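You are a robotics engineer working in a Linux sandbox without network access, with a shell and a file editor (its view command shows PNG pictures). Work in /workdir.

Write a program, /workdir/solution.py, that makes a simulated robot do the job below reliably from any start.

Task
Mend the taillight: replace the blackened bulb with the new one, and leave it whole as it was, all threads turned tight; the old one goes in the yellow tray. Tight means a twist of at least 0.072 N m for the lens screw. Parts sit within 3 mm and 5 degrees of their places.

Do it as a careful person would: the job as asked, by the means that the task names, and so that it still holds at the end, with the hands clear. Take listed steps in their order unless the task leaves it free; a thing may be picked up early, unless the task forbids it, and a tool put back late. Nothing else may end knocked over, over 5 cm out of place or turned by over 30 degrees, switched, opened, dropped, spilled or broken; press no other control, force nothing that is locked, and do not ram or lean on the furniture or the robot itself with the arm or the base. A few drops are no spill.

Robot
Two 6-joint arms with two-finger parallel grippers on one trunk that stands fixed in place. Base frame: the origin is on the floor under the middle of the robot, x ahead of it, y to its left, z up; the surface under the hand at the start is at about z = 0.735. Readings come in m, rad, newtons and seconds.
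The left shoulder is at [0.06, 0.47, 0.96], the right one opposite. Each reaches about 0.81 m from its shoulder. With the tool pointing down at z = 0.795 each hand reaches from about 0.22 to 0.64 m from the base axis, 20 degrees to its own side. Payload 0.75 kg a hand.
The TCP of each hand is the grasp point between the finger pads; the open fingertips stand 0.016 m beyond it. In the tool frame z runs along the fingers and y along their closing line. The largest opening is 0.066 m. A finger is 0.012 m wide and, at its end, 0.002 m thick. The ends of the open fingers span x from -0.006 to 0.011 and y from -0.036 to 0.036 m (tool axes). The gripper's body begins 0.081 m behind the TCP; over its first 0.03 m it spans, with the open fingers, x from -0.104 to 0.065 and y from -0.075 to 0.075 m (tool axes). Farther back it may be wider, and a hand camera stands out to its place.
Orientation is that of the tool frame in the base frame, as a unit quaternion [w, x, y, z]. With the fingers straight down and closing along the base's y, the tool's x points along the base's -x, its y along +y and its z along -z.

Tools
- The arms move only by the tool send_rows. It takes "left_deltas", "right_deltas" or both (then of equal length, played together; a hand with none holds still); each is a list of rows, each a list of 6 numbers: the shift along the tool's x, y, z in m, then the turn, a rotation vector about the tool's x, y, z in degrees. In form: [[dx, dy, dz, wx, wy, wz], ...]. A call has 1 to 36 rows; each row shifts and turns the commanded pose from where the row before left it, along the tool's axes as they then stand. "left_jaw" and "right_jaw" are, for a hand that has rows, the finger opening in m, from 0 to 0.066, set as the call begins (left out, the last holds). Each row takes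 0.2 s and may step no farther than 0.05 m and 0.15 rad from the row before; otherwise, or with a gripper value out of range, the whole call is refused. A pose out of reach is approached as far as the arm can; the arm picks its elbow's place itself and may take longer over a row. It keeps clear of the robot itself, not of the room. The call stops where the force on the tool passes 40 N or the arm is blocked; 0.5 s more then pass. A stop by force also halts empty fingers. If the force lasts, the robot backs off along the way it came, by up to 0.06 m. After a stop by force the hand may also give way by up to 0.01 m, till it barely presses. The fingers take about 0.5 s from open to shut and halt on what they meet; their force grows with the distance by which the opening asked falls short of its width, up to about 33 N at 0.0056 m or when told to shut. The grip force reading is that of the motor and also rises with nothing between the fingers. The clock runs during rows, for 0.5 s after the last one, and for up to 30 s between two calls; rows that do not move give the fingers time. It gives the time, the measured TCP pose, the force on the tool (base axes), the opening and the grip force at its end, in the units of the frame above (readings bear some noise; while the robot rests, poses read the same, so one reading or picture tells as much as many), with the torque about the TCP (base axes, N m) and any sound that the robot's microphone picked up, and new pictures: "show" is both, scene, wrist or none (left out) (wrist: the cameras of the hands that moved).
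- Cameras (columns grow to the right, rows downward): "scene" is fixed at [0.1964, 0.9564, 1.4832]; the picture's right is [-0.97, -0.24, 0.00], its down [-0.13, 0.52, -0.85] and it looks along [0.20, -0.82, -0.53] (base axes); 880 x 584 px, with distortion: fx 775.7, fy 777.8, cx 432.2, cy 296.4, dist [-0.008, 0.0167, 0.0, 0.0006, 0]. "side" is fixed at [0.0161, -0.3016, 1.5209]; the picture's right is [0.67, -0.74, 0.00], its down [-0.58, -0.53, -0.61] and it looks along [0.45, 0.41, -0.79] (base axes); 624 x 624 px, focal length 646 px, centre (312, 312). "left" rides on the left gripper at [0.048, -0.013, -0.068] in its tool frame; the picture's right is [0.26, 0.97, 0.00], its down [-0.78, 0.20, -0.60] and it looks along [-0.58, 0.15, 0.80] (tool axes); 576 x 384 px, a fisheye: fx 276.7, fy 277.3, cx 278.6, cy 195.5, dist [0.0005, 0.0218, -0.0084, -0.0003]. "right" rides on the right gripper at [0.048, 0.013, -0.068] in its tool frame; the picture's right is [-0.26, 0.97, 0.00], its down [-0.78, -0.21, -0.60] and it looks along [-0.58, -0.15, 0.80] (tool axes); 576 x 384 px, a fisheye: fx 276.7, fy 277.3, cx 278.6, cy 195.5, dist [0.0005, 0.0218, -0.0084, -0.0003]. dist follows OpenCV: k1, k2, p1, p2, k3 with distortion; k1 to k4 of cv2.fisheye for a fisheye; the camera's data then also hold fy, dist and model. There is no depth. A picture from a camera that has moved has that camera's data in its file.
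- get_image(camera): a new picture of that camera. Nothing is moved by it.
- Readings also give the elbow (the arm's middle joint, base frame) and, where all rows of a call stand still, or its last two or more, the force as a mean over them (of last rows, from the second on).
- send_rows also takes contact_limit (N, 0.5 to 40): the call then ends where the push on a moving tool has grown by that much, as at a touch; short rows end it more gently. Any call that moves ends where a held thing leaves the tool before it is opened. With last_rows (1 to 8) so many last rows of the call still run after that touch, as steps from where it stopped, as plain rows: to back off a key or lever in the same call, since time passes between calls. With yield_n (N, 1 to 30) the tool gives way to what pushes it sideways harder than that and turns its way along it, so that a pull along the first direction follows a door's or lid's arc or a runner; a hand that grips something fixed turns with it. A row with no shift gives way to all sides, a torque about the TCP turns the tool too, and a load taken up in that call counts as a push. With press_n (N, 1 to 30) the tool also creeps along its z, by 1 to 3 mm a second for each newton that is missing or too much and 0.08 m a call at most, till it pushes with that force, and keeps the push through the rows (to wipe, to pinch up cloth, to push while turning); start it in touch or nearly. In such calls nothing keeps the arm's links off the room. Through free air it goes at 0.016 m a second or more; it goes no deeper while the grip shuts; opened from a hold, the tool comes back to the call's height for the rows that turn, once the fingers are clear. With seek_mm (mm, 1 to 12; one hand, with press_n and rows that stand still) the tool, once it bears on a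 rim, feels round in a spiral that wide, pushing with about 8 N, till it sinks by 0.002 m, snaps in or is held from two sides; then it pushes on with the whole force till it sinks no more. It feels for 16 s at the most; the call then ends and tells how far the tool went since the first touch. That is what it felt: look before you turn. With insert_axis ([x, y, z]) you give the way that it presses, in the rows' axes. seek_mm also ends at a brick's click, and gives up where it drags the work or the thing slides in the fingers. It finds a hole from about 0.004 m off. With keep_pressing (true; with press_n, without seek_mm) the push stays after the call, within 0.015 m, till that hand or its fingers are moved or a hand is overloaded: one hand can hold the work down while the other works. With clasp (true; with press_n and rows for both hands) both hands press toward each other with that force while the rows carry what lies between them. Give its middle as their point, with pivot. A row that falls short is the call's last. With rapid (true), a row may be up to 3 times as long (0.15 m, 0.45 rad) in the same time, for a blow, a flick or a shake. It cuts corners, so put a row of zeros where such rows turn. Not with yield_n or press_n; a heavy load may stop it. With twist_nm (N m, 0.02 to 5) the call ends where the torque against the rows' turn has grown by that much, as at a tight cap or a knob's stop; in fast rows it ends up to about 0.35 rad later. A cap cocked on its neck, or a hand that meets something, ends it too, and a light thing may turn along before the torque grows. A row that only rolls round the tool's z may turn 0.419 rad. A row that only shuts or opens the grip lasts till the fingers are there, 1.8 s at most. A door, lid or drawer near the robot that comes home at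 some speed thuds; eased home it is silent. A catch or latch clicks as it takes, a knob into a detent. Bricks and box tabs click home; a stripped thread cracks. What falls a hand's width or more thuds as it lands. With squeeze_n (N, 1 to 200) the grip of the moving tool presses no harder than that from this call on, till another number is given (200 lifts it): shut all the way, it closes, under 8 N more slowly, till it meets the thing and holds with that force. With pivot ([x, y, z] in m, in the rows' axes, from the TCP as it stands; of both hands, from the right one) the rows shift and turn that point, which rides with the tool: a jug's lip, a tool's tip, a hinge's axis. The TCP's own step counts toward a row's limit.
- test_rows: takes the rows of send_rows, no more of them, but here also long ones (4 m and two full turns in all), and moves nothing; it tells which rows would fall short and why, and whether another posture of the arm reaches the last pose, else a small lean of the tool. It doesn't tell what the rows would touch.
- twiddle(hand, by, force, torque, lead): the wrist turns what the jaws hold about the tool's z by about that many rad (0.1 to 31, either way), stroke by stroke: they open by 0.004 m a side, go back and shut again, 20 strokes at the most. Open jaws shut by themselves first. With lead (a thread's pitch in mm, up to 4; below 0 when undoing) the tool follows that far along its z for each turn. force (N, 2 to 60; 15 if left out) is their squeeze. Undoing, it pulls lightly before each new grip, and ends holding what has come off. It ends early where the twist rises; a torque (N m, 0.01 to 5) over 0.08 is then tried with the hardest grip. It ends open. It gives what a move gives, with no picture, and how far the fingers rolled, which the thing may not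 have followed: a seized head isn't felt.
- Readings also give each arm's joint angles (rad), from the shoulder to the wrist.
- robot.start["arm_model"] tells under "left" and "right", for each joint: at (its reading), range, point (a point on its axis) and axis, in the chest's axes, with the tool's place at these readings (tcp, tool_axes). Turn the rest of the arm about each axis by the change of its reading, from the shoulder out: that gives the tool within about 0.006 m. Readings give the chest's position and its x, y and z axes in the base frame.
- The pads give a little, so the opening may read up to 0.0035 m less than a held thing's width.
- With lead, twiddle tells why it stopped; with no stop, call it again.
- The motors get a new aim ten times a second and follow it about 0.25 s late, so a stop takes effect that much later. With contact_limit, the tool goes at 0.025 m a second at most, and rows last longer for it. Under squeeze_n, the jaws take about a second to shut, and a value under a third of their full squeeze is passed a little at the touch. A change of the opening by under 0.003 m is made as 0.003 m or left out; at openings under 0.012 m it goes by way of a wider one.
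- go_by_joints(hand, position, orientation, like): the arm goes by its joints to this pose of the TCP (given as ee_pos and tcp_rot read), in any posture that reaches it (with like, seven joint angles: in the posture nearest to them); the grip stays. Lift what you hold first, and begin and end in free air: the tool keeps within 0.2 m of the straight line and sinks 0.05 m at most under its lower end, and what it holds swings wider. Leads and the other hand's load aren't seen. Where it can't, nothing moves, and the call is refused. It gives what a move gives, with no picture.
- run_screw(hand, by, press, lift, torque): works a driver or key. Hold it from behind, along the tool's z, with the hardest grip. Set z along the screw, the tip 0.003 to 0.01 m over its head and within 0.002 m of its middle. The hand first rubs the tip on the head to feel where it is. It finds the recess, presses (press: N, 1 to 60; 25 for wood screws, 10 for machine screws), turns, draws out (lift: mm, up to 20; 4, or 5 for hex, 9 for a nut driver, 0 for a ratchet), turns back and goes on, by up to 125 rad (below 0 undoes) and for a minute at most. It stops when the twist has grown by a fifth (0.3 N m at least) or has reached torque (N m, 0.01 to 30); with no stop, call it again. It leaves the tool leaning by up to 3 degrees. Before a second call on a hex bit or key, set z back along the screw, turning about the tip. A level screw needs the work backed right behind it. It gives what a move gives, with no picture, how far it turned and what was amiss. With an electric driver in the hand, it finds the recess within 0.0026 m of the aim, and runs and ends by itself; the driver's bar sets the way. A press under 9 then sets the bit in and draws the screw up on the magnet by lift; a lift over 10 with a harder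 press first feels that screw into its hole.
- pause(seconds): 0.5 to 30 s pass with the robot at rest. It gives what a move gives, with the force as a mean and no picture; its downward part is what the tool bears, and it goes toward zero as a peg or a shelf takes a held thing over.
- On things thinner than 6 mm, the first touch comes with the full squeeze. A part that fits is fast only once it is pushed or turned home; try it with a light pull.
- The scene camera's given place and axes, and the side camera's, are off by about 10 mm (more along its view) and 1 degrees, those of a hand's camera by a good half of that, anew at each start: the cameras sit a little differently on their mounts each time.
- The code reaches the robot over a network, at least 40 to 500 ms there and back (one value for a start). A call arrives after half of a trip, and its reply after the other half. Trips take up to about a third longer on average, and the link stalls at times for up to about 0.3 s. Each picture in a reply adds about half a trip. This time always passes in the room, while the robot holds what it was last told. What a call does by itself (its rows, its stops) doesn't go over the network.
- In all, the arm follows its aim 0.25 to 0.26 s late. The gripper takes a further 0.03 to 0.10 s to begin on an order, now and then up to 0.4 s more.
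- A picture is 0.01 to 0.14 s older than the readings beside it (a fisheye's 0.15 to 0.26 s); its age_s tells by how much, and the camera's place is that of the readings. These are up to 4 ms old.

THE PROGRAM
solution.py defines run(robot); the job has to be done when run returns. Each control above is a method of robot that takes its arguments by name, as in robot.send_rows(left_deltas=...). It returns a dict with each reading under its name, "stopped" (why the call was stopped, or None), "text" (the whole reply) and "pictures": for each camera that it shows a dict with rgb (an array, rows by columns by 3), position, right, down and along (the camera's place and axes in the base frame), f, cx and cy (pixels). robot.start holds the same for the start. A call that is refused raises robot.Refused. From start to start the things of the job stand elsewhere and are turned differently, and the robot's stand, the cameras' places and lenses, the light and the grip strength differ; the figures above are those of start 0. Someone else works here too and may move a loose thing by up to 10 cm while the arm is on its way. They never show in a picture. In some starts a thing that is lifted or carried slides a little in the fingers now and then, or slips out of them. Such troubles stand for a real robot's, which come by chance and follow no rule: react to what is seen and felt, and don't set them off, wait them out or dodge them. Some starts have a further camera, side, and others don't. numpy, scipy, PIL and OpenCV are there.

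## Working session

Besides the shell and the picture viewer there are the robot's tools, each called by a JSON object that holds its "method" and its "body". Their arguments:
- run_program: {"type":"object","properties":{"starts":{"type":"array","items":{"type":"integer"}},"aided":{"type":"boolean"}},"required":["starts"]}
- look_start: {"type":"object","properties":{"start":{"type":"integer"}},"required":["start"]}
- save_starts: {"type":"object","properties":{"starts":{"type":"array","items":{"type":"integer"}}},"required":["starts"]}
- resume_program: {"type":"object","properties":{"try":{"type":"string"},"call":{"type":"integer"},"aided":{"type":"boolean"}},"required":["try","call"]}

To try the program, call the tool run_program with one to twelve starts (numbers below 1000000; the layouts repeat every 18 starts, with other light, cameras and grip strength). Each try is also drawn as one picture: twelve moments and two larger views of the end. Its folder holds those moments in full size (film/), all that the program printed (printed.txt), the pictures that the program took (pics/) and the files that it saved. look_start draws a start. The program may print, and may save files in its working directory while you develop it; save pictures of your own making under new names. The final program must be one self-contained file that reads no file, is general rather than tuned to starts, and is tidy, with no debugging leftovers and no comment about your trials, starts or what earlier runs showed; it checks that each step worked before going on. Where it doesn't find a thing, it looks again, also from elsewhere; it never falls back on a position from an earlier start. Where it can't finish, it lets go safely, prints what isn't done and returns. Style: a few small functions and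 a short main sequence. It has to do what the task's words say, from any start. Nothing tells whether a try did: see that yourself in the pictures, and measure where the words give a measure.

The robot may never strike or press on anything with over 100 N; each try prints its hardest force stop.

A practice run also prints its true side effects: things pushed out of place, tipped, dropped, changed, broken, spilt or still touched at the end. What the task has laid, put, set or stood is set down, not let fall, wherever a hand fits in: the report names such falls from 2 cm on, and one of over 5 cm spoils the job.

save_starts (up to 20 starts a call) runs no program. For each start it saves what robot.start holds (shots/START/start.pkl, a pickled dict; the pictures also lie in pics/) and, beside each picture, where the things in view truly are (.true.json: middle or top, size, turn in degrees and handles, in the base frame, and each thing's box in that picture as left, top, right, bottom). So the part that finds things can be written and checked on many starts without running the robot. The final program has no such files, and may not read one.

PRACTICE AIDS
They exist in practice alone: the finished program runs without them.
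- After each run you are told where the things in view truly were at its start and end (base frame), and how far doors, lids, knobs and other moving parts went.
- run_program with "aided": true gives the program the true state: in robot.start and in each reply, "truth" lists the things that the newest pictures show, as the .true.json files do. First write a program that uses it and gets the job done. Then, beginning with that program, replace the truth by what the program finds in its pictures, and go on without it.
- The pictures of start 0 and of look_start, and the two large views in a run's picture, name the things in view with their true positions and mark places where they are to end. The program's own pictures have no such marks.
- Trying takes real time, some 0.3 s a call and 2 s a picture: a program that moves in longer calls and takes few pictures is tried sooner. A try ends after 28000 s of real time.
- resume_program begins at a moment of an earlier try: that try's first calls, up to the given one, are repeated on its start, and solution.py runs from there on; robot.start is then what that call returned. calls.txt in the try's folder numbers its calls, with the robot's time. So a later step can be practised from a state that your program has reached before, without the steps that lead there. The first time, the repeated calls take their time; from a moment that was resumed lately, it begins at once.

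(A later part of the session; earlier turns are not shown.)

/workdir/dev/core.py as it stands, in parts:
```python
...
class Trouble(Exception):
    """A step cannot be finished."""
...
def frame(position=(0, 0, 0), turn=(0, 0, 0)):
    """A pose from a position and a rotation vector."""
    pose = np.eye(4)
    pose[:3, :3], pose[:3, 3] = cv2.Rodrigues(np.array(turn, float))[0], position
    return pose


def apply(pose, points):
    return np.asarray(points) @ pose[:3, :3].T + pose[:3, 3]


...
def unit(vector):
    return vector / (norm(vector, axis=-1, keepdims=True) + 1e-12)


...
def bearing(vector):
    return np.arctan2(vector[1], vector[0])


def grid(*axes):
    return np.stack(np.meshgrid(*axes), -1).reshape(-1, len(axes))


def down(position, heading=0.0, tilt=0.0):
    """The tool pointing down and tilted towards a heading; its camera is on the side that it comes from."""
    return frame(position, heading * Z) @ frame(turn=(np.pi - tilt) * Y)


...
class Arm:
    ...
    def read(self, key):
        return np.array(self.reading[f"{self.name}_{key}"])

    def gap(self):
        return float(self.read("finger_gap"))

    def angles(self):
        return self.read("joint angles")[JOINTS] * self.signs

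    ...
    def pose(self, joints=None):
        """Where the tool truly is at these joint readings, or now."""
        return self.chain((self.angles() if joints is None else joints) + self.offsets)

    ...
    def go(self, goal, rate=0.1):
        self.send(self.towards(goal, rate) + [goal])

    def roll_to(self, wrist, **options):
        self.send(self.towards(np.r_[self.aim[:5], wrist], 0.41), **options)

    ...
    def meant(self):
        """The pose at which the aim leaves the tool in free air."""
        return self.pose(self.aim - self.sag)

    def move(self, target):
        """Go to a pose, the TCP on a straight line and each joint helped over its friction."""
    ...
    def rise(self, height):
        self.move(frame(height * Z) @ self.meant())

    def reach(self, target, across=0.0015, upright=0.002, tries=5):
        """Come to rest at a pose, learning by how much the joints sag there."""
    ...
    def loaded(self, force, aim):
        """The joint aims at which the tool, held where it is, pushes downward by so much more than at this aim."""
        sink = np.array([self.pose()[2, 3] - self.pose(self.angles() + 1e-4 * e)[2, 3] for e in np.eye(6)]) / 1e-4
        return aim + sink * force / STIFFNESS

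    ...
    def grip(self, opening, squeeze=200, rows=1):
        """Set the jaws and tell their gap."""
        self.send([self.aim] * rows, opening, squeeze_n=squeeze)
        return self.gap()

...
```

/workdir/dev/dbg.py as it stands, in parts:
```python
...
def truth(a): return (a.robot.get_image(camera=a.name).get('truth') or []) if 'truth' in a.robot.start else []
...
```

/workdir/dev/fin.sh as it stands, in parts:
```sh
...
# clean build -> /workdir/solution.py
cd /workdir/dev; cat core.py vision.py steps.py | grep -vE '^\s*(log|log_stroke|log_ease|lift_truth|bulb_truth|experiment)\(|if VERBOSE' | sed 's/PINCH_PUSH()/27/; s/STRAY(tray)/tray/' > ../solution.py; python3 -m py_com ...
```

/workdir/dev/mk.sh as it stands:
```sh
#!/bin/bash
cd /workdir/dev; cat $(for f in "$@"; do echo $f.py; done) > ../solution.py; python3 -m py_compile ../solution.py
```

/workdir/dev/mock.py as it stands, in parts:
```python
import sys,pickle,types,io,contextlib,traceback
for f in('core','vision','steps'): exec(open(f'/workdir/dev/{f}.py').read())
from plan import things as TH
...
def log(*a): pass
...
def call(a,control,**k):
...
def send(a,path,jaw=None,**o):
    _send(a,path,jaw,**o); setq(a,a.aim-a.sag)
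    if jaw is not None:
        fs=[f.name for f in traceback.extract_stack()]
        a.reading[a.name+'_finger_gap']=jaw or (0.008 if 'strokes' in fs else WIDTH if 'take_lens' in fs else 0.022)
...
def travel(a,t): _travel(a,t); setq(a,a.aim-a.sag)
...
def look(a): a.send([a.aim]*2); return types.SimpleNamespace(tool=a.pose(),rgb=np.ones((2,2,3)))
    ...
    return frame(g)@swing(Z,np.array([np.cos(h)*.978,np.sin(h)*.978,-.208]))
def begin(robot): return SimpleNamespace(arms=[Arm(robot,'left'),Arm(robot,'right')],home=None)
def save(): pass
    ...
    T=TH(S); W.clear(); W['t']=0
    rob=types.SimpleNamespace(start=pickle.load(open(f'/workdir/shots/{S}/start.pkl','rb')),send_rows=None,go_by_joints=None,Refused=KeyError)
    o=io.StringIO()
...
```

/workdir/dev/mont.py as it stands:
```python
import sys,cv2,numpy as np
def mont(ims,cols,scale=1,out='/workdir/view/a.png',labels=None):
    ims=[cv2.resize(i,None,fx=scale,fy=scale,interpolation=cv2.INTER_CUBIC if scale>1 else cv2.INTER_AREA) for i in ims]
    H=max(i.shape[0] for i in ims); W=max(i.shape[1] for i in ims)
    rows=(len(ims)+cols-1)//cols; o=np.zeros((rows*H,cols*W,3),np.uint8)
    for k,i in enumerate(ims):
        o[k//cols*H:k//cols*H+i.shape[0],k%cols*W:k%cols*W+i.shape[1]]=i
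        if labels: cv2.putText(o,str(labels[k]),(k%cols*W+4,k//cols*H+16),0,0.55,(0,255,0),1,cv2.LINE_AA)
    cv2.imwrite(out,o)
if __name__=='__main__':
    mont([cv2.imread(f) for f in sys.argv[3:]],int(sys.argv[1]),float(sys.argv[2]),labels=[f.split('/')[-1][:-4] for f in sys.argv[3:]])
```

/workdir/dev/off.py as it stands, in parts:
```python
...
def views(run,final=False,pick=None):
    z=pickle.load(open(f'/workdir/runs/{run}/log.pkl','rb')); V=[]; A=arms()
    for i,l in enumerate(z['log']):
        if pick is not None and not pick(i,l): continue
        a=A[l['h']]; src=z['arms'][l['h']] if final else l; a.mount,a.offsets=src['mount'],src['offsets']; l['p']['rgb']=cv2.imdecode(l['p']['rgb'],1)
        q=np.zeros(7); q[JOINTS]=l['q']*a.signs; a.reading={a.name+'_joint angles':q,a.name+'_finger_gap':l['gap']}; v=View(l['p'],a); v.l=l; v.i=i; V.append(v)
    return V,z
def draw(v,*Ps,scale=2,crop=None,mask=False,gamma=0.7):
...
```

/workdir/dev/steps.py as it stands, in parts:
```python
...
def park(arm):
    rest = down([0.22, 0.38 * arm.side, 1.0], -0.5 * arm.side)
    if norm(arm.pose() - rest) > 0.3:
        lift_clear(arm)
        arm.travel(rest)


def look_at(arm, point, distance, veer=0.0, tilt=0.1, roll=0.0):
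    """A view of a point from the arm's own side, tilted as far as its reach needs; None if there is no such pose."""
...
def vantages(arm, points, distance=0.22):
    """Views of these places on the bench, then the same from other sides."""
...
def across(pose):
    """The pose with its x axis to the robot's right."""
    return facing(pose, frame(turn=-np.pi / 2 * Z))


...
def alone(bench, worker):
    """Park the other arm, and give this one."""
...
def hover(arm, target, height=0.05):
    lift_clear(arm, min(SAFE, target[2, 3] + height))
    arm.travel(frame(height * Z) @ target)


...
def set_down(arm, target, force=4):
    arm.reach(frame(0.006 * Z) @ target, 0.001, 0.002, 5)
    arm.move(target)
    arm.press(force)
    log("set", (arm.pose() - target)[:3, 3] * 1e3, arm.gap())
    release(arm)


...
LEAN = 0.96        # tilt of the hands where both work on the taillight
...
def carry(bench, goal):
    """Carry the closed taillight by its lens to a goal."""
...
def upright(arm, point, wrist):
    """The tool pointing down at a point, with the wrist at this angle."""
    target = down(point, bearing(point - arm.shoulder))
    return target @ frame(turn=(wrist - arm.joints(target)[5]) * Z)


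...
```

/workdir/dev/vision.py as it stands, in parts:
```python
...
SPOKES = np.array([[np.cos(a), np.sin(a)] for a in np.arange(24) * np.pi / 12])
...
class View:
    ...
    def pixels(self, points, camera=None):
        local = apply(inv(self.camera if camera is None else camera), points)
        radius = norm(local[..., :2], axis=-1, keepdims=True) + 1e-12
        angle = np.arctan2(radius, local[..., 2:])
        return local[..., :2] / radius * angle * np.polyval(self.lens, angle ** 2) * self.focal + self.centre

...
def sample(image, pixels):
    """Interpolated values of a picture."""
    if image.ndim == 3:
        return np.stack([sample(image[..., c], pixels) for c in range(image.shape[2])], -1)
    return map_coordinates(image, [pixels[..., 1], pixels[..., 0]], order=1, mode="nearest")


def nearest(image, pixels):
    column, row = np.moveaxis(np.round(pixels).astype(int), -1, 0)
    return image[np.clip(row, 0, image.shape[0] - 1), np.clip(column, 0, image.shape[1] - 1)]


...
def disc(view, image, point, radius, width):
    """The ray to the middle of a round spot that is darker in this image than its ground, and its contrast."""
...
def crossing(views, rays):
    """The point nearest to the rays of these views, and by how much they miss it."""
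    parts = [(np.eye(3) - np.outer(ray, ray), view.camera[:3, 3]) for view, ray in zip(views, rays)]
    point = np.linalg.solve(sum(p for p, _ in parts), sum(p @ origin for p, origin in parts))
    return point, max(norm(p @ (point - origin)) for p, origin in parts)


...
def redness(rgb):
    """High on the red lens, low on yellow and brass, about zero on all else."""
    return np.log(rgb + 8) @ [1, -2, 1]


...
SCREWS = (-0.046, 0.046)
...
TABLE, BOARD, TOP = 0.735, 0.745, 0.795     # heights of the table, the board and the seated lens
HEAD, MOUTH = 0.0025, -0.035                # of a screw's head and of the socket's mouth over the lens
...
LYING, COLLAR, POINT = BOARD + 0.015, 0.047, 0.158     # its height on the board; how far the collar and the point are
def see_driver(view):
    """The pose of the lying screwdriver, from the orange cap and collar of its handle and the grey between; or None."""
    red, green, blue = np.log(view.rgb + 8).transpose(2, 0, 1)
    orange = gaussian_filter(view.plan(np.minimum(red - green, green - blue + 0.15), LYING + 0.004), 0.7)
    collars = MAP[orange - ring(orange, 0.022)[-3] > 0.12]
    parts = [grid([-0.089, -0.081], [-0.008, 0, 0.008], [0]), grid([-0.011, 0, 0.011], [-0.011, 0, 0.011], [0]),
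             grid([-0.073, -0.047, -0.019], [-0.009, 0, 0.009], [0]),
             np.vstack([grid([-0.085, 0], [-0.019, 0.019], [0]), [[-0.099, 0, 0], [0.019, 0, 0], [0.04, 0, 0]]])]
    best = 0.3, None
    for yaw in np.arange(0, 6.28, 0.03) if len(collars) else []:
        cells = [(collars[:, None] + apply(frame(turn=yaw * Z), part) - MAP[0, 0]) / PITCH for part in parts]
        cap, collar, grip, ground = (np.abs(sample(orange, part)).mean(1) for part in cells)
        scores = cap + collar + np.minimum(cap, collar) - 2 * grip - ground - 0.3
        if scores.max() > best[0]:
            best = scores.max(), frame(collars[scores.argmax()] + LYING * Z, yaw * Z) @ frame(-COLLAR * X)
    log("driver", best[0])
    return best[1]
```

```bash
cd /workdir/dev; python3 - <<'E'
s=open('vision.py').read()
s=s.replace('''    log("driver", best[0])
    return best[1]
''','''    log("driver", best[0])
    if best[1] is not None and nearest(view.clear, view.pixels(apply(best[1], grid([-0.07, 0.07], [-0.02, 0.02], [0])))).all():
        return best[1]


def held_point(view, depth):
    """Where the point of a screwdriver held from behind is in the tool frame, as its shaft shows against the lens."""
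    image, span = np.clip(redness(view.rgb), 0, 0.5), np.arange(-0.02, 0.0201, 0.0004)
    points = grid(span, span, [depth])
    outward = unit(apply(inv(view.tool), view.camera[:3, 3]) * [-1, -1, 0])
    spokes = np.c_[SPOKES, 0 * SPOKES[:, 0]]
    spokes = spokes[spokes @ outward > -0.3]
    inner, outer = (sample(image, view.pixels(apply(view.tool, points[:, None] - 0.006 * Z + radius * spokes)))
                    for radius in (0.0016, 0.004))
    scores = (outer - inner).mean(1)
    log("point", points[scores.argmax()] * 1e3, scores.max())
    return points[scores > scores.max() - 0.01].mean(0)
''')
open('vision.py','w').write(s)
E
cat > t20.py <<'E'


PICK = down(COLLAR * X, np.pi, 0.35) @ frame([-0.0037, 0, -0.005])     # the right hand on the screwdriver's collar
BEHIND = down(-0.004 * X, 0, np.pi / 2)                                # the left hand on its grip
HANDOVER = frame([0.33, 0.02, 0.98], -np.pi / 2 * Z) @ frame(turn=(np.pi / 2 - LEAN) * Y)


def find_driver(arm):
    arm.grip(0.066)
    for view in vantages(arm, [[0.26, -0.15], [0.3, -0.22], [0.28, -0.04]]):
        driver = see_driver(view)
        if driver is not None:
            close = look_at(arm, driver[:3, 3], 0.13, veer=-0.4)
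            d2 = None if close is None else see_driver(close)
            log("driver at", driver[:3, 3], np.degrees(bearing(driver[:, 0])), d2 is not None and (d2[:3, 3], np.degrees(bearing(d2[:, 0]))), tr(arm, 'driver'))
            return driver if d2 is None else d2
    raise Trouble("the screwdriver is not to be seen")


def tr(a,*names,fresh=False):
    t=(truth(a) if fresh else a.reading.get('truth')) or []; return sorted({(x['name'][-4:],*[round(c*1e3) for c in x['centre']],int(x['tilt']),int(x['yaw'])) for x in t if 'centre' in x and any(n in x['name'] for n in names)})
def say(a): print('   >',[l[:420] for l in a.reading['text'].split('\n') if not l.startswith(('left','right','chest'))],a.read('ft_force'),a.read('moment'),a.gap())

def fetch_driver(bench):
    left, right = bench.arms
    bench.driver = driver = find_driver(alone(bench, right))
    right.grip(0.055)
    hover(right, driver @ PICK, 0.07)
    right.reach(frame(0.025 * Z) @ driver @ PICK)
    right.reach(driver @ PICK)
    log("take", right.grip(0, 25, 3))
    right.rise(0.15)
    left.grip(0.06)
    left.travel(HANDOVER @ BEHIND @ frame(-0.1 * Z))
    right.reach(HANDOVER @ PICK)
    left.look(); print('offered',tr(left,'driver'))
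    left.reach(HANDOVER @ BEHIND @ frame(-0.05 * Z), 0.001); left.look()
    left.reach(HANDOVER @ BEHIND, 0.001); left.look()
    log("take", left.grip(0, 200, 3))
    right.grip(0.06, rows=2)
    right.move(HANDOVER @ PICK @ frame(-0.07 * Z))
    left.look(); print('handed',tr(left,'driver'),left.gap())


def return_driver(bench):
    left, right = bench.arms
    left.rise(1.03 - left.meant()[2, 3])
    left.reach(HANDOVER @ BEHIND)
    right.grip(0.06)
    right.travel(HANDOVER @ PICK @ frame(-0.08 * Z))
    right.reach(HANDOVER @ PICK)
    log("take", right.grip(0, 25, 3))
    left.grip(0.06, rows=2)
    left.move(HANDOVER @ BEHIND @ frame(-0.1 * Z))
    right.move(frame(0.08 * Z) @ bench.driver @ PICK)
    set_down(right, bench.driver @ PICK, 2)
    right.look(); print('laid',tr(right,'driver'))


def drive(bench):
    left, right = bench.arms
    alone(bench, left)
    lens = across(bench.light); depth = POINT + 0.004
    left.reach(upright(left, lens[:3, 3] + [0, 0.02, depth + 0.03], -0.5), 0.003, 0.003)
    point = held_point(left.look(), depth); print(tr(left,'driver','lens'))
    for wrist in (-1.5,-2.5):
        left.roll_to(wrist); held_point(left.look(), depth)
    tipw = apply(left.pose(), point)
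    for heading in (1.2,1.9):
        with suppress(Trouble):
            right.travel(down(tipw - 0.015 * Z, heading, 1.0) @ frame([0.005, 0, -0.08])); right.look(); LOG[-1]['tip']=tipw; LOG[-1]['lefttool']=left.pose()
    park(right)
    guess = apply(lens, [SCREWS[0], 0, HEAD]); views = []
    for wrist in (-2.5,-1.5,-0.5):
        t = upright(left, guess + (depth + 0.03) * Z, wrist); left.move(frame(0.025 * t[:3, 0]) @ t @ frame(-0.04*X)); views.append(left.look())
    rays, contrasts = zip(*[disc(view, redness(view.rgb), guess, 0.0043, 0.012) for view in views])
    head, miss = crossing(views, rays); log("head", (head - guess) * 1e3, miss * 1e3, np.array(contrasts))
    head[2] = TOP + 0.004
    def over(height, wrist): return upright(left, head + height * Z, wrist) @ frame(-point)
    for k in range(4):
        left.reach(over(0.008, -2.0), 0.0008, 0.002, 2); e = apply(left.pose(), point) - head; print('tip err', e * 1e3)
        if norm(e[:2]) < 0.0012: break
    left.look(); LOG[-1]['head']=head; print('before',tr(left,'driver','lens'))
    t0=left.reading['clock']
    with suppress(Trouble): left.call(left.robot.run_screw, hand='left', by=3.0, press=10, lift=4, torque=0.12)
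    say(left); print('took',left.reading['clock']-t0,'tip',(apply(left.pose(), point) - head) * 1e3, left.angles()[5])
    left.aim = left.angles() + left.sag
    left.look(); print('after',tr(left,'driver','lens'))
    with suppress(Trouble):
        left.go(left.loaded(12, left.angles() + left.sag), 0.03); print('pressed',(apply(left.pose(), point) - head) * 1e3,left.read('ft_force'))
        sign = 1
        for k in range(30):
            if abs(left.aim[5]) > 2.8: break
            left.send([left.aim + np.eye(6)[5] * 0.06 * j for j in (1, 2, 2)])
            print('%.0f:<%d,%d>%.1f'%(np.degrees(left.angles()[5]),left.read('moment')[2]*1e3,(left.aim[5]-left.angles()[5])*1e4,(apply(left.pose(), point) - head)[2] * 1e3),[x[-1] for x in tr(left,'lens screw','red tail',fresh=True)] if k%2 else '',end=' ')
    print()
    left.aim = left.angles() + left.sag
    left.rise(0.05); left.travel(left.meant()); held_point(left.look(), depth); print('end',tr(left,'driver','lens'))


JOB = [JOB[0], ('carry', lambda b: carry(b, b.spot)), ('fetch', fetch_driver), ('drive', drive), ('return', return_driver)]
E
python3 - <<'E'
s=open('/workdir/dev/mock.py').read()
s=s.replace("for f in('core','vision','steps'): exec(open(f'/workdir/dev/{f}.py').read())","import os\nfor f in('core','vision','steps',*os.environ.get('T','').split()): exec(open(f'/workdir/dev/{f}.py').read())")
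s=s.replace("def begin(robot)","""def see_driver(v): t=T['orange cross screwdriver']; return frame(t['handles'][0],np.radians(t['yaw'])*Z)
def held_point(v,d): return np.array([0.004,0.002,d])
LOG=[{}]
def tr(*a,**k): return []
def say(a): pass
def begin(robot)""")
s=s.replace("go_by_joints=None,","go_by_joints=None,run_screw=None,")
open('/workdir/dev/mock.py','w').write(s)
E
T=t20 python3 mock.py 2>&1 | cut -c1-250 | tail -30
```

```text
0 412 [] 124.0 78
1 410 [] 75.0 78
2 410 [] 89.0 78
3 420 [] -138.0 78
4 414 [] -135.0 78
5 410 [] -157.0 105
6 412 [] -106.0 78
7 414 [] -108.0 78
8 413 [] 162.0 78
9 420 [] -88.0 78
10 413 [] -45.0 78
11 417 [] -92.0 78
12 412 [] 125.0 78
13 405 [] 5.0 78
14 407 [] 13.0 78
15 167 ['get_ready: there is no room to work in', 'Stopped: get_ready failed 1 times. Not done: find the taillight; carry; fetch; drive; return'] 112.0 78
16 409 [] 31.0 78
17 416 [] 58.0 78
```

```bash
cd /workdir/dev; cat > boom.py <<'E'
_run2=run
def run(robot):
    _run2(robot); raise RuntimeError('experiment only, not the job')
E
./mk.sh core vision steps dbg t20 boom
```

```text
(no output)
```

{"method": "run_program", "body": {"starts": [130,122,125,129], "aided": true}}

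```text
start 130: the program crashed; ended at 391 s after 230 calls; force stops 0; side effects: none; picture: runs/063_start130/film.png
truly, at the start (base frame, m): taillight body middle [0.385, -0.029, 0.767], turned -68.0 degrees; red tail lens middle [0.391, -0.026, 0.773], turned -68.0 degrees; new bulb middle [0.359, -0.168, 0.754], turned -135.0 degrees; lens screw middle [0.373, 0.016, 0.787], turned -68.0 degrees; lens screw middle [0.409, -0.069, 0.787], turned -68.0 degrees; yellow tray top [0.414, 0.129, 0.749], turned -90.0 degrees; orange cross screwdriver middle [0.263, -0.21, 0.76], turned -90.0 degrees; taillight parts board middle [0.354, -0.07, 0.746], turned -90.0 degrees; yellow tray middle [0.414, 0.129, 0.76], turned -90.0 degrees
truly, at the end (base frame, m): taillight body middle [0.287, 0.043, 0.767], turned -90.0 degrees; red tail lens middle [0.293, 0.043, 0.773], turned -90.0 degrees; new bulb middle [0.359, -0.168, 0.754], turned -135.0 degrees; lens screw middle [0.293, 0.089, 0.787], turned -90.0 degrees; lens screw middle [0.293, -0.003, 0.787], turned -90.0 degrees; yellow tray top [0.414, 0.129, 0.749], turned -90.0 degrees; orange cross screwdriver middle [0.262, -0.21, 0.76], turned -92.0 degrees; yellow tray middle [0.414, 0.129, 0.76], turned -90.0 degrees; yellow patch lead middle [0.514, -0.515, 0.737]; taillight parts board middle [0.354, -0.07, 0.746], turned -90.0 degrees; orange work shirt middle [0.589, 0.495, 0.781], its own corners (two of the hem, then the upper outer ends) [[0.549, 0.535, 0.737], [0.483, 0.461, 0.737], [0.605, 0.435, 0.736], [0.513, 0.602, 0.736]], the middle of its top edge [0.59, 0.497, 0.737], 12% lying open
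9338227)) [('iver', 263, -210, 760, 0, -90)]
take 0.0261
offered [('iver', 330, -31, 948, 35, -90)]
take 0.032
handed [('iver', 331, -32, 948, 35, -91)] 0.032
point [ 16.8  17.2 162. ] 0.3902
[('crew', 294, 7, 787, 0, -91), ('crew', 295, 99, 787, 0, -91), ('iver', 296, 73, 926, 90, 133), ('lens', 295, 53, 773, 0, -91)]
point [ -4.   18.4 162. ] 0.384
point [-14.4  18.8 162. ] 0.05
head [-0.1422  0.09    4.0209] 0.5144 [0.4804 0.5485 0.5503]
tip err [-0.0291 -0.6752  8.5709]
before [('crew', 294, 7, 787, 0, -91), ('crew', 295, 99, 787, 0, -91), ('iver', 320, 104, 908, 90, -146), ('lens', 295, 53, 773, 0, -91)]
   > ['clock: 289.1', 'turned: 0.0', 'stopped: the bit has slid off the head'] [-0.1 -2.1 -5.6] [-0.13 -0.05  0.07] 0.032
took 22.30000000000001 tip [ 37.1452 -66.5641   1.6674] -1.653
after [('crew', 297, -3, 787, 0, -94), ('crew', 303, 88, 787, 0, -94), ('iver', 325, 91, 884, 103, -61), ('lens', 300, 43, 773, 0, -94)]
pressed [ 20.3145 -49.4444 -19.8964] [ 0.2 -0.6  1.7]
-88:<40,-37>-23.7  -82:<90,132>-27.2 [-92, -92, -92] -74:<90,-47>-28.1  -67:<0,22>-29.8 [-91, -91, -91] -61:<70,102>-31.4  -54:<-40,42>-32.2 [-91, -91, -91] -47:<-80,162>-33.0  -40:<60,102>-33.0 [-91, -91, -91] -33:<40,32>-33.0  -25:<80,-107>-33.4 [-91, -91, -91] -19:<-20,-27>-33.3  -14:<-20,262>-33.5 [-91, -91, -91] -7:<70,242>-33.3  2:<-40,-7>-32.3 [-90, -90, -90] 8:<-20,72>-31.9  15:<30,122>-30.3 [-90, -90, -90] 22:<60,72>-29.8  28:<-20,182>-29.2 [-90, -90, -90] 36:<10,-27>-26.8  43:<-30,-27>-25.1 [-90, -90, -90] 49:<-20,52>-23.9  56:<0,152>-22.9 [-90, -90, -90] 63:<-30,22>-20.5  70:<60,52>-19.0 [-90, -90, -90] 77:<10,2>-17.4  84:<0,12>-16.1 [-90, -90, -90] 90:<40,132>-14.7  98:<-50,-87>-13.4 [-90, -90, -90] 104:<50,102>-12.5  112:<-20,-107>-11.0 [-90, -90, -90] 
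point [ -4.4  -9.2 162. ] 0.2492
end [('crew', 293, -3, 787, 0, -90), ('crew', 293, 89, 787, 0, -90), ('iver', 305, 101, 911, 92, -65), ('lens', 293, 43, 773, 0, -90)]
take 0.0261
set [-0.435  -0.6458 -1.0861] 0.0261
laid [('iver', 262, -210, 760, 0, -92)]
Traceback (most recent call last):
  File "solution.py", line 1676, in run
    _run2(robot); raise RuntimeError('experiment only, not the job')
                  ^^^^^^^^^^^^^^^^^^^^^^^^^^^^^^^^^^^^^^^^^^^^^^^^^^
RuntimeError: experiment only, not the job

start 122: the program crashed; ended at 461 s after 233 calls; force stops 0; side effects: none; picture: runs/063_start122/film.png
truly, at the start (base frame, m): taillight body middle [0.322, 0.07, 0.767], turned -133.0 degrees; red tail lens middle [0.327, 0.066, 0.773], turned -133.0 degrees; new bulb middle [0.445, -0.13, 0.754], turned 13.0 degrees; lens screw middle [0.359, 0.099, 0.787], turned -133.0 degrees; lens screw middle [0.295, 0.032, 0.787], turned -133.0 degrees; yellow tray top [0.442, 0.22, 0.749], turned -89.0 degrees; orange cross screwdriver middle [0.298, -0.122, 0.76], turned -89.0 degrees; taillight parts board middle [0.385, 0.019, 0.746], turned -89.0 degrees; yellow tray middle [0.442, 0.22, 0.76], turned -89.0 degrees; taillight leaflet middle [0.699, -0.006, 0.868], turned -74.0 degrees
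truly, at the end (base frame, m): taillight body middle [0.329, 0.072, 0.767], turned -79.0 degrees; red tail lens middle [0.336, 0.073, 0.773], turned -79.0 degrees; new bulb middle [0.445, -0.13, 0.755], turned 13.0 degrees; lens screw middle [0.327, 0.118, 0.787], turned -79.0 degrees; lens screw middle [0.345, 0.028, 0.787], turned -79.0 degrees; yellow tray top [0.442, 0.22, 0.749], turned -89.0 degrees; yellow tray middle [0.442, 0.22, 0.76], turned -89.0 degrees; orange cross screwdriver middle [0.302, -0.118, 0.76], turned -89.0 degrees; yellow patch lead middle [0.514, -0.465, 0.737]

take 0.0251
offered [('iver', 329, -29, 945, 36, -89)]
take 0.0315
handed [('iver', 328, -29, 946, 36, -89)] 0.0315
point [ 20.   14.4 162. ] 0.3594
[('crew', 327, 118, 787, 0, -79), ('crew', 345, 28, 787, 0, -79), ('iver', 336, 94, 922, 90, 43), ('lens', 336, 73, 773, 0, -79)]
point [  0.  20. 162.] 0.3048
point [-20. -20. 162.] 0.1388
head [ 0.4312 -1.3578  5.053 ] 0.7051 [0.5879 0.5929 0.606 ]
tip err [-0.0567  0.1794 11.3551]
before [('crew', 327, 118, 787, 0, -79), ('crew', 345, 28, 787, 0, -79), ('iver', 348, 132, 907, 90, 118), ('lens', 336, 73, 773, 0, -79)]
   > ['clock: 362.2', 'turned: 0.0', 'stopped: the bit has slid off the head'] [ 0.8 -0.6 -5.8] [-0.09 -0.08  0.1 ] 0.0315
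took 22.5 tip [ 29.1614 -65.5132  28.9161] -1.267
after [('crew', 327, 118, 787, 0, -79), ('crew', 345, 28, 787, 0, -79), ('iver', 351, 121, 902, 108, -65), ('lens', 336, 73, 773, 0, -79)]
pressed [ 12.3549 -56.1825   9.5113] [-0.4  0.1  1. ]
-66:<120,58>5.9  -58:<80,-91>2.7 [-79, -79, -79] -52:<-100,-21>1.3  -46:<-10,98>-0.7 [-79, -79, -79] -38:<70,-71>-2.9  -32:<0,88>-4.1 [-79, -79, -79] -25:<-60,48>-6.7  -18:<-10,98>-7.8 [-79, -79, -79] -11:<-60,-1>-8.3  -3:<-30,-121>-8.8 [-79, -79, -79] 3:<-90,28>-10.0  10:<20,-41>-10.4 [-79, -79, -79] 17:<-30,-51>-10.3  24:<30,-121>-10.0 [-79, -79, -79] 31:<-70,-41>-9.7  38:<-110,-91>-9.3 [-79, -79, -79] 44:<90,78>-9.3  52:<-10,-71>-8.1 [-79, -79, -79] 58:<30,28>-8.1  65:<-110,-61>-6.0 [-79, -79, -79] 72:<-70,-101>-5.1  78:<10,38>-4.9 [-79, -79, -79] 86:<-20,-51>-1.9  92:<110,128>-1.8 [-79, -79, -79] 99:<40,38>0.6  106:<50,68>1.8 [-79, -79, -79] 112:<30,88>4.5  120:<-30,8>6.3 [-79, -79, -79] 127:<140,18>7.4  134:<30,-21>9.8 [-79, -79, -79] 
point [ 12.4  -5.6 162. ] 0.2668
end [('crew', 327, 118, 787, 0, -79), ('crew', 345, 28, 787, 0, -79), ('iver', 333, 128, 932, 87, -69), ('lens', 336, 73, 773, 0, -79)]
take 0.0249
Stopped: the right arm stopped: stopped in row 23 (right hand): the held thing left the tool; the commanded pose is now the measured one. Not done: return
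Traceback (most recent call last):
  File "solution.py", line 1676, in run
    _run2(robot); raise RuntimeError('experiment only, not the job')
                  ^^^^^^^^^^^^^^^^^^^^^^^^^^^^^^^^^^^^^^^^^^^^^^^^^^
RuntimeError: experiment only, not the job

start 125: the program crashed; ended at 398 s after 232 calls; force stops 0; side effects: none; picture: runs/063_start125/film.png
truly, at the start (base frame, m): taillight body middle [0.482, -0.084, 0.767], turned -84.0 degrees; red tail lens middle [0.489, -0.083, 0.773], turned -84.0 degrees; new bulb middle [0.467, -0.23, 0.754], turned 58.0 degrees; lens screw middle [0.484, -0.037, 0.787], turned -84.0 degrees; lens screw middle [0.494, -0.129, 0.787], turned -84.0 degrees; yellow tray top [0.49, 0.074, 0.749], turned -90.0 degrees; orange cross screwdriver middle [0.338, -0.265, 0.76], turned -90.0 degrees; taillight parts board middle [0.429, -0.125, 0.746], turned -90.0 degrees; yellow tray middle [0.49, 0.074, 0.76], turned -90.0 degrees
truly, at the end (base frame, m): taillight body middle [0.354, 0.029, 0.767], turned -90.0 degrees; red tail lens middle [0.361, 0.029, 0.773], turned -90.0 degrees; new bulb middle [0.467, -0.23, 0.754], turned 58.0 degrees; lens screw middle [0.361, 0.075, 0.787], turned -90.0 degrees; lens screw middle [0.361, -0.017, 0.787], turned -90.0 degrees; yellow tray top [0.49, 0.074, 0.749], turned -90.0 degrees; orange cross screwdriver middle [0.338, -0.266, 0.76], turned -94.0 degrees; taillight parts board middle [0.429, -0.125, 0.746], turned -90.0 degrees
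', 328, -26, 945, 35, -87)]
take 0.0319
handed [('iver', 328, -26, 945, 35, -87)] 0.0319
point [ 13.6  19.6 162. ] 0.3763
[('crew', 361, -17, 787, 0, -90), ('crew', 361, 75, 787, 0, -90), ('iver', 358, 50, 921, 90, 70), ('lens', 361, 29, 773, 0, -90)]
point [ -2.    9.2 162. ] 0.1884
point [-20.   -4.8 162. ] 0.0622
head [ 0.4771  0.3285 -1.8332] 0.6841 [0.4844 0.5499 0.5324]
tip err [-1.6736  1.8232  4.0191]
tip err [ 0.0444 -1.3835  8.4576]
tip err [-1.1443  0.0499  7.0252]
before [('crew', 361, -17, 787, 0, -90), ('crew', 361, 75, 787, 0, -90), ('iver', 381, 77, 905, 90, 128), ('lens', 361, 29, 773, 0, -90)]
   > ['clock: 302.2', 'turned: 0.0', 'stopped: the bit has slid off the head'] [-0.1 -0.4 -4.7] [-0.05 -0.14 -0.03] 0.0313
took 22.30000000000001 tip [ 44.4642 -52.3063   5.277 ] -2.044
after [('crew', 361, -17, 787, 0, -90), ('crew', 361, 75, 787, 0, -90), ('iver', 385, 69, 893, 94, -47), ('lens', 361, 29, 773, 0, -90)]
pressed [ 29.3451 -32.8653 -18.9348] [0.7 0.4 2.1]
-110:<0,-32>-21.5  -103:<50,-42>-23.4 [-90, -90, -90] -96:<10,-12>-25.0  -89:<10,-12>-26.3 [-90, -90, -90] -83:<0,17>-26.7  -76:<40,27>-27.4 [-90, -90, -90] -69:<-40,-42>-28.4  -62:<-10,-12>-28.3 [-90, -90, -90] -55:<-60,17>-27.8  -48:<40,-22>-27.5 [-90, -90, -90] -41:<-10,-2>-27.1  -34:<20,-82>-25.9 [-90, -90, -90] -27:<20,-122>-24.5  -21:<-30,-32>-24.2 [-90, -90, -90] -14:<10,-22>-22.8  -7:<-40,-32>-21.5 [-90, -90, -90] -1:<50,67>-20.1  6:<50,107>-18.7 [-90, -90, -90] 13:<20,117>-17.2  20:<-40,27>-15.8 [-90, -90, -90] 28:<-40,-52>-15.4  34:<40,67>-13.7 [-90, -90, -90] 41:<-30,-72>-12.9  47:<30,97>-10.6 [-90, -90, -90] 55:<-20,-12>-9.4  62:<-10,-72>-7.9 [-90, -90, -90] 69:<-80,-62>-7.1  75:<30,57>-6.0 [-90, -90, -90] 82:<-40,17>-5.0  89:<20,87>-4.2 [-90, -90, -90] 
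point [-18.8 -14.8 162. ] 0.222
end [('crew', 361, -17, 787, 0, -90), ('crew', 361, 75, 787, 0, -90), ('iver', 374, 88, 915, 101, -47), ('lens', 361, 29, 773, 0, -90)]
take 0.0254
set [ 0.9432 -0.1967  1.1742] 0.0254
laid [('iver', 338, -266, 760, 0, -94)]
Traceback (most recent call last):
  File "solution.py", line 1676, in run
    _run2(robot); raise RuntimeError('experiment only, not the job')
                  ^^^^^^^^^^^^^^^^^^^^^^^^^^^^^^^^^^^^^^^^^^^^^^^^^^
RuntimeError: experiment only, not the job

start 129: the program crashed; ended at 379 s after 230 calls; force stops 0; side effects: none; picture: runs/063_start129/film.png
truly, at the start (base frame, m): taillight body middle [0.426, -0.105, 0.767], turned -90.0 degrees; red tail lens middle [0.432, -0.105, 0.773], turned -90.0 degrees; new bulb middle [0.323, -0.318, 0.754], turned -138.0 degrees; lens screw middle [0.433, -0.059, 0.787], turned -90.0 degrees; lens screw middle [0.432, -0.151, 0.787], turned -90.0 degrees; yellow tray top [0.44, 0.052, 0.749], turned -91.0 degrees; yellow tray middle [0.44, 0.052, 0.76], turned -91.0 degrees; taillight parts board middle [0.376, -0.146, 0.746], turned -91.0 degrees; orange cross screwdriver middle [0.284, -0.284, 0.76], turned -91.0 degrees; taillight leaflet middle [0.693, -0.102, 0.868], turned -84.0 degrees; orange work shirt middle [0.589, 0.345, 0.781], its own corners (two of the hem, then the upper outer ends) [[0.549, 0.385, 0.737], [0.483, 0.31, 0.737], [0.605, 0.285, 0.736], [0.513, 0.451, 0.736]], the middle of its top edge [0.59, 0.347, 0.737], 12% lying open
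truly, at the end (base frame, m): taillight body middle [0.317, 0.029, 0.767], turned -89.0 degrees; red tail lens middle [0.324, 0.03, 0.773], turned -89.0 degrees; new bulb middle [0.323, -0.318, 0.754], turned -138.0 degrees; lens screw middle [0.323, 0.076, 0.787], turned -89.0 degrees; lens screw middle [0.325, -0.016, 0.787], turned -89.0 degrees; yellow tray top [0.44, 0.052, 0.749], turned -91.0 degrees; orange cross screwdriver middle [0.283, -0.284, 0.76], turned -92.0 degrees; taillight parts board middle [0.376, -0.146, 0.746], turned -91.0 degrees; orange work shirt middle [0.589, 0.345, 0.781], its own corners (two of the hem, then the upper outer ends) [[0.549, 0.385, 0.737], [0.483, 0.31, 0.737], [0.605, 0.285, 0.736], [0.513, 0.451, 0.736]], the middle of its top edge [0.59, 0.347, 0.737], 12% lying open
 0, -91)]
take 0.026
offered [('iver', 337, -26, 948, 35, -87)]
take 0.0325
handed [('iver', 337, -26, 948, 35, -87)] 0.0325
point [ 17.6  16.8 162. ] 0.4064
[('crew', 324, 76, 787, 0, -89), ('crew', 325, -16, 787, 0, -89), ('iver', 326, 52, 922, 91, 75), ('lens', 325, 30, 773, 0, -89)]
point [ -3.2  18.8 162. ] 0.3881
point [-19.2  -6.8 162. ] 0.0677
head [0.4062 0.1548 2.5512] 0.5748 [0.601  0.6485 0.6356]
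tip err [ 1.8318 -2.0328  9.6586]
tip err [-0.5211  0.5071  7.6337]
before [('crew', 324, 76, 787, 0, -89), ('crew', 325, -16, 787, 0, -89), ('iver', 347, 82, 906, 91, 162), ('lens', 325, 30, 773, 0, -89)]
   > ['clock: 284.5', 'turned: 0.0', 'stopped: the bit has slid off the head'] [-1.  -1.3 -4.8] [-0.06 -0.13  0.01] 0.0323
took 22.100000000000023 tip [ 36.8483 -55.0635   1.4799] -1.944
after [('crew', 324, 75, 787, 0, -89), ('crew', 325, -17, 787, 0, -89), ('iver', 349, 75, 887, 99, -55), ('lens', 325, 29, 773, 0, -89)]
pressed [ 22.8726 -34.8643 -21.6764] [-0.7 -0.3  1.8]
-105:<0,64>-25.1  -97:<-20,-105>-26.3 [-89, -89, -89] -91:<-30,34>-28.8  -84:<-40,34>-29.5 [-89, -89, -89] -77:<10,4>-30.3  -70:<0,34>-30.8 [-89, -89, -89] -64:<10,74>-32.2  -57:<50,104>-32.5 [-89, -89, -89] -49:<-40,-65>-33.7  -43:<-70,-45>-33.4 [-89, -89, -89] -36:<-10,4>-32.8  -29:<30,-75>-33.1 [-89, -89, -89] -23:<60,134>-32.1  -16:<70,124>-31.3 [-89, -89, -89] -8:<-20,-85>-30.2  -2:<70,44>-28.7 [-89, -89, -89] 5:<-50,-5>-27.1  12:<20,74>-26.7 [-89, -89, -89] 20:<-40,-105>-25.3  27:<-30,-95>-24.2 [-89, -89, -89] 32:<30,204>-22.6  39:<0,94>-21.2 [-89, -89, -89] 46:<60,84>-19.0  54:<10,-85>-17.2 [-89, -89, -89] 60:<30,94>-16.1  68:<-50,-85>-14.8 [-89, -89, -89] 74:<40,14>-13.1  80:<-10,124>-11.0 [-89, -89, -89] 87:<40,114>-12.3  94:<10,94>-11.4 [-89, -89, -89] 
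point [ -8.  -16.8 162. ] 0.2558
end [('crew', 323, 76, 787, 0, -89), ('crew', 325, -16, 787, 0, -89), ('iver', 336, 91, 913, 97, -52), ('lens', 324, 30, 773, 0, -89)]
take 0.0257
set [-0.7219 -0.323  -1.1758] 0.0257
laid [('iver', 283, -284, 760, 0, -92)]
Traceback (most recent call last):
  File "solution.py", line 1676, in run
    _run2(robot); raise RuntimeError('experiment only, not the job')
                  ^^^^^^^^^^^^^^^^^^^^^^^^^^^^^^^^^^^^^^^^^^^^^^^^^^
RuntimeError: experiment only, not the job
```

```bash
cd /workdir/dev; cat > u2.py <<'E'
from off import *
ims=[]
for s in (130,125):
    V,z=views(f'063_start{s}',pick=lambda i,l:l['tag'][0] in('fetch_driver','drive'))
    print([(v.i,v.l['h'][0],v.l['tag'][0]) for v in V])
    ax=lambda v: apply(v.tool,grid([0],[0],[0.065,0.1,0.13,0.162]))
    if s==130: ims+=[draw(V[k],ax(V[k]),scale=1,gamma=0.8) for k in (0,1,3,4,7,8)]
    else: ims+=[draw(V[k],ax(V[k]),scale=1,gamma=0.8) for k in (4,7)]
cv2.imwrite('../view/a.png',np.vstack([np.hstack(ims[i:i+2]) for i in (0,2,4,6)]))
E
python3 u2.py
```

```text
[(39, 'l', 'fetch_driver'), (40, 'l', 'fetch_driver'), (41, 'l', 'fetch_driver'), (42, 'l', 'fetch_driver'), (43, 'l', 'drive'), (44, 'l', 'drive'), (45, 'l', 'drive'), (46, 'r', 'drive'), (47, 'l', 'drive'), (48, 'l', 'drive'), (49, 'l', 'drive'), (50, 'l', 'drive'), (51, 'l', 'drive'), (52, 'l', 'drive')]
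[(41, 'l', 'fetch_driver'), (42, 'l', 'fetch_driver'), (43, 'l', 'fetch_driver'), (44, 'l', 'fetch_driver'), (45, 'l', 'drive'), (46, 'l', 'drive'), (47, 'l', 'drive'), (48, 'r', 'drive'), (49, 'l', 'drive'), (50, 'l', 'drive'), (51, 'l', 'drive'), (52, 'l', 'drive'), (53, 'l', 'drive'), (54, 'l', 'drive')]
```

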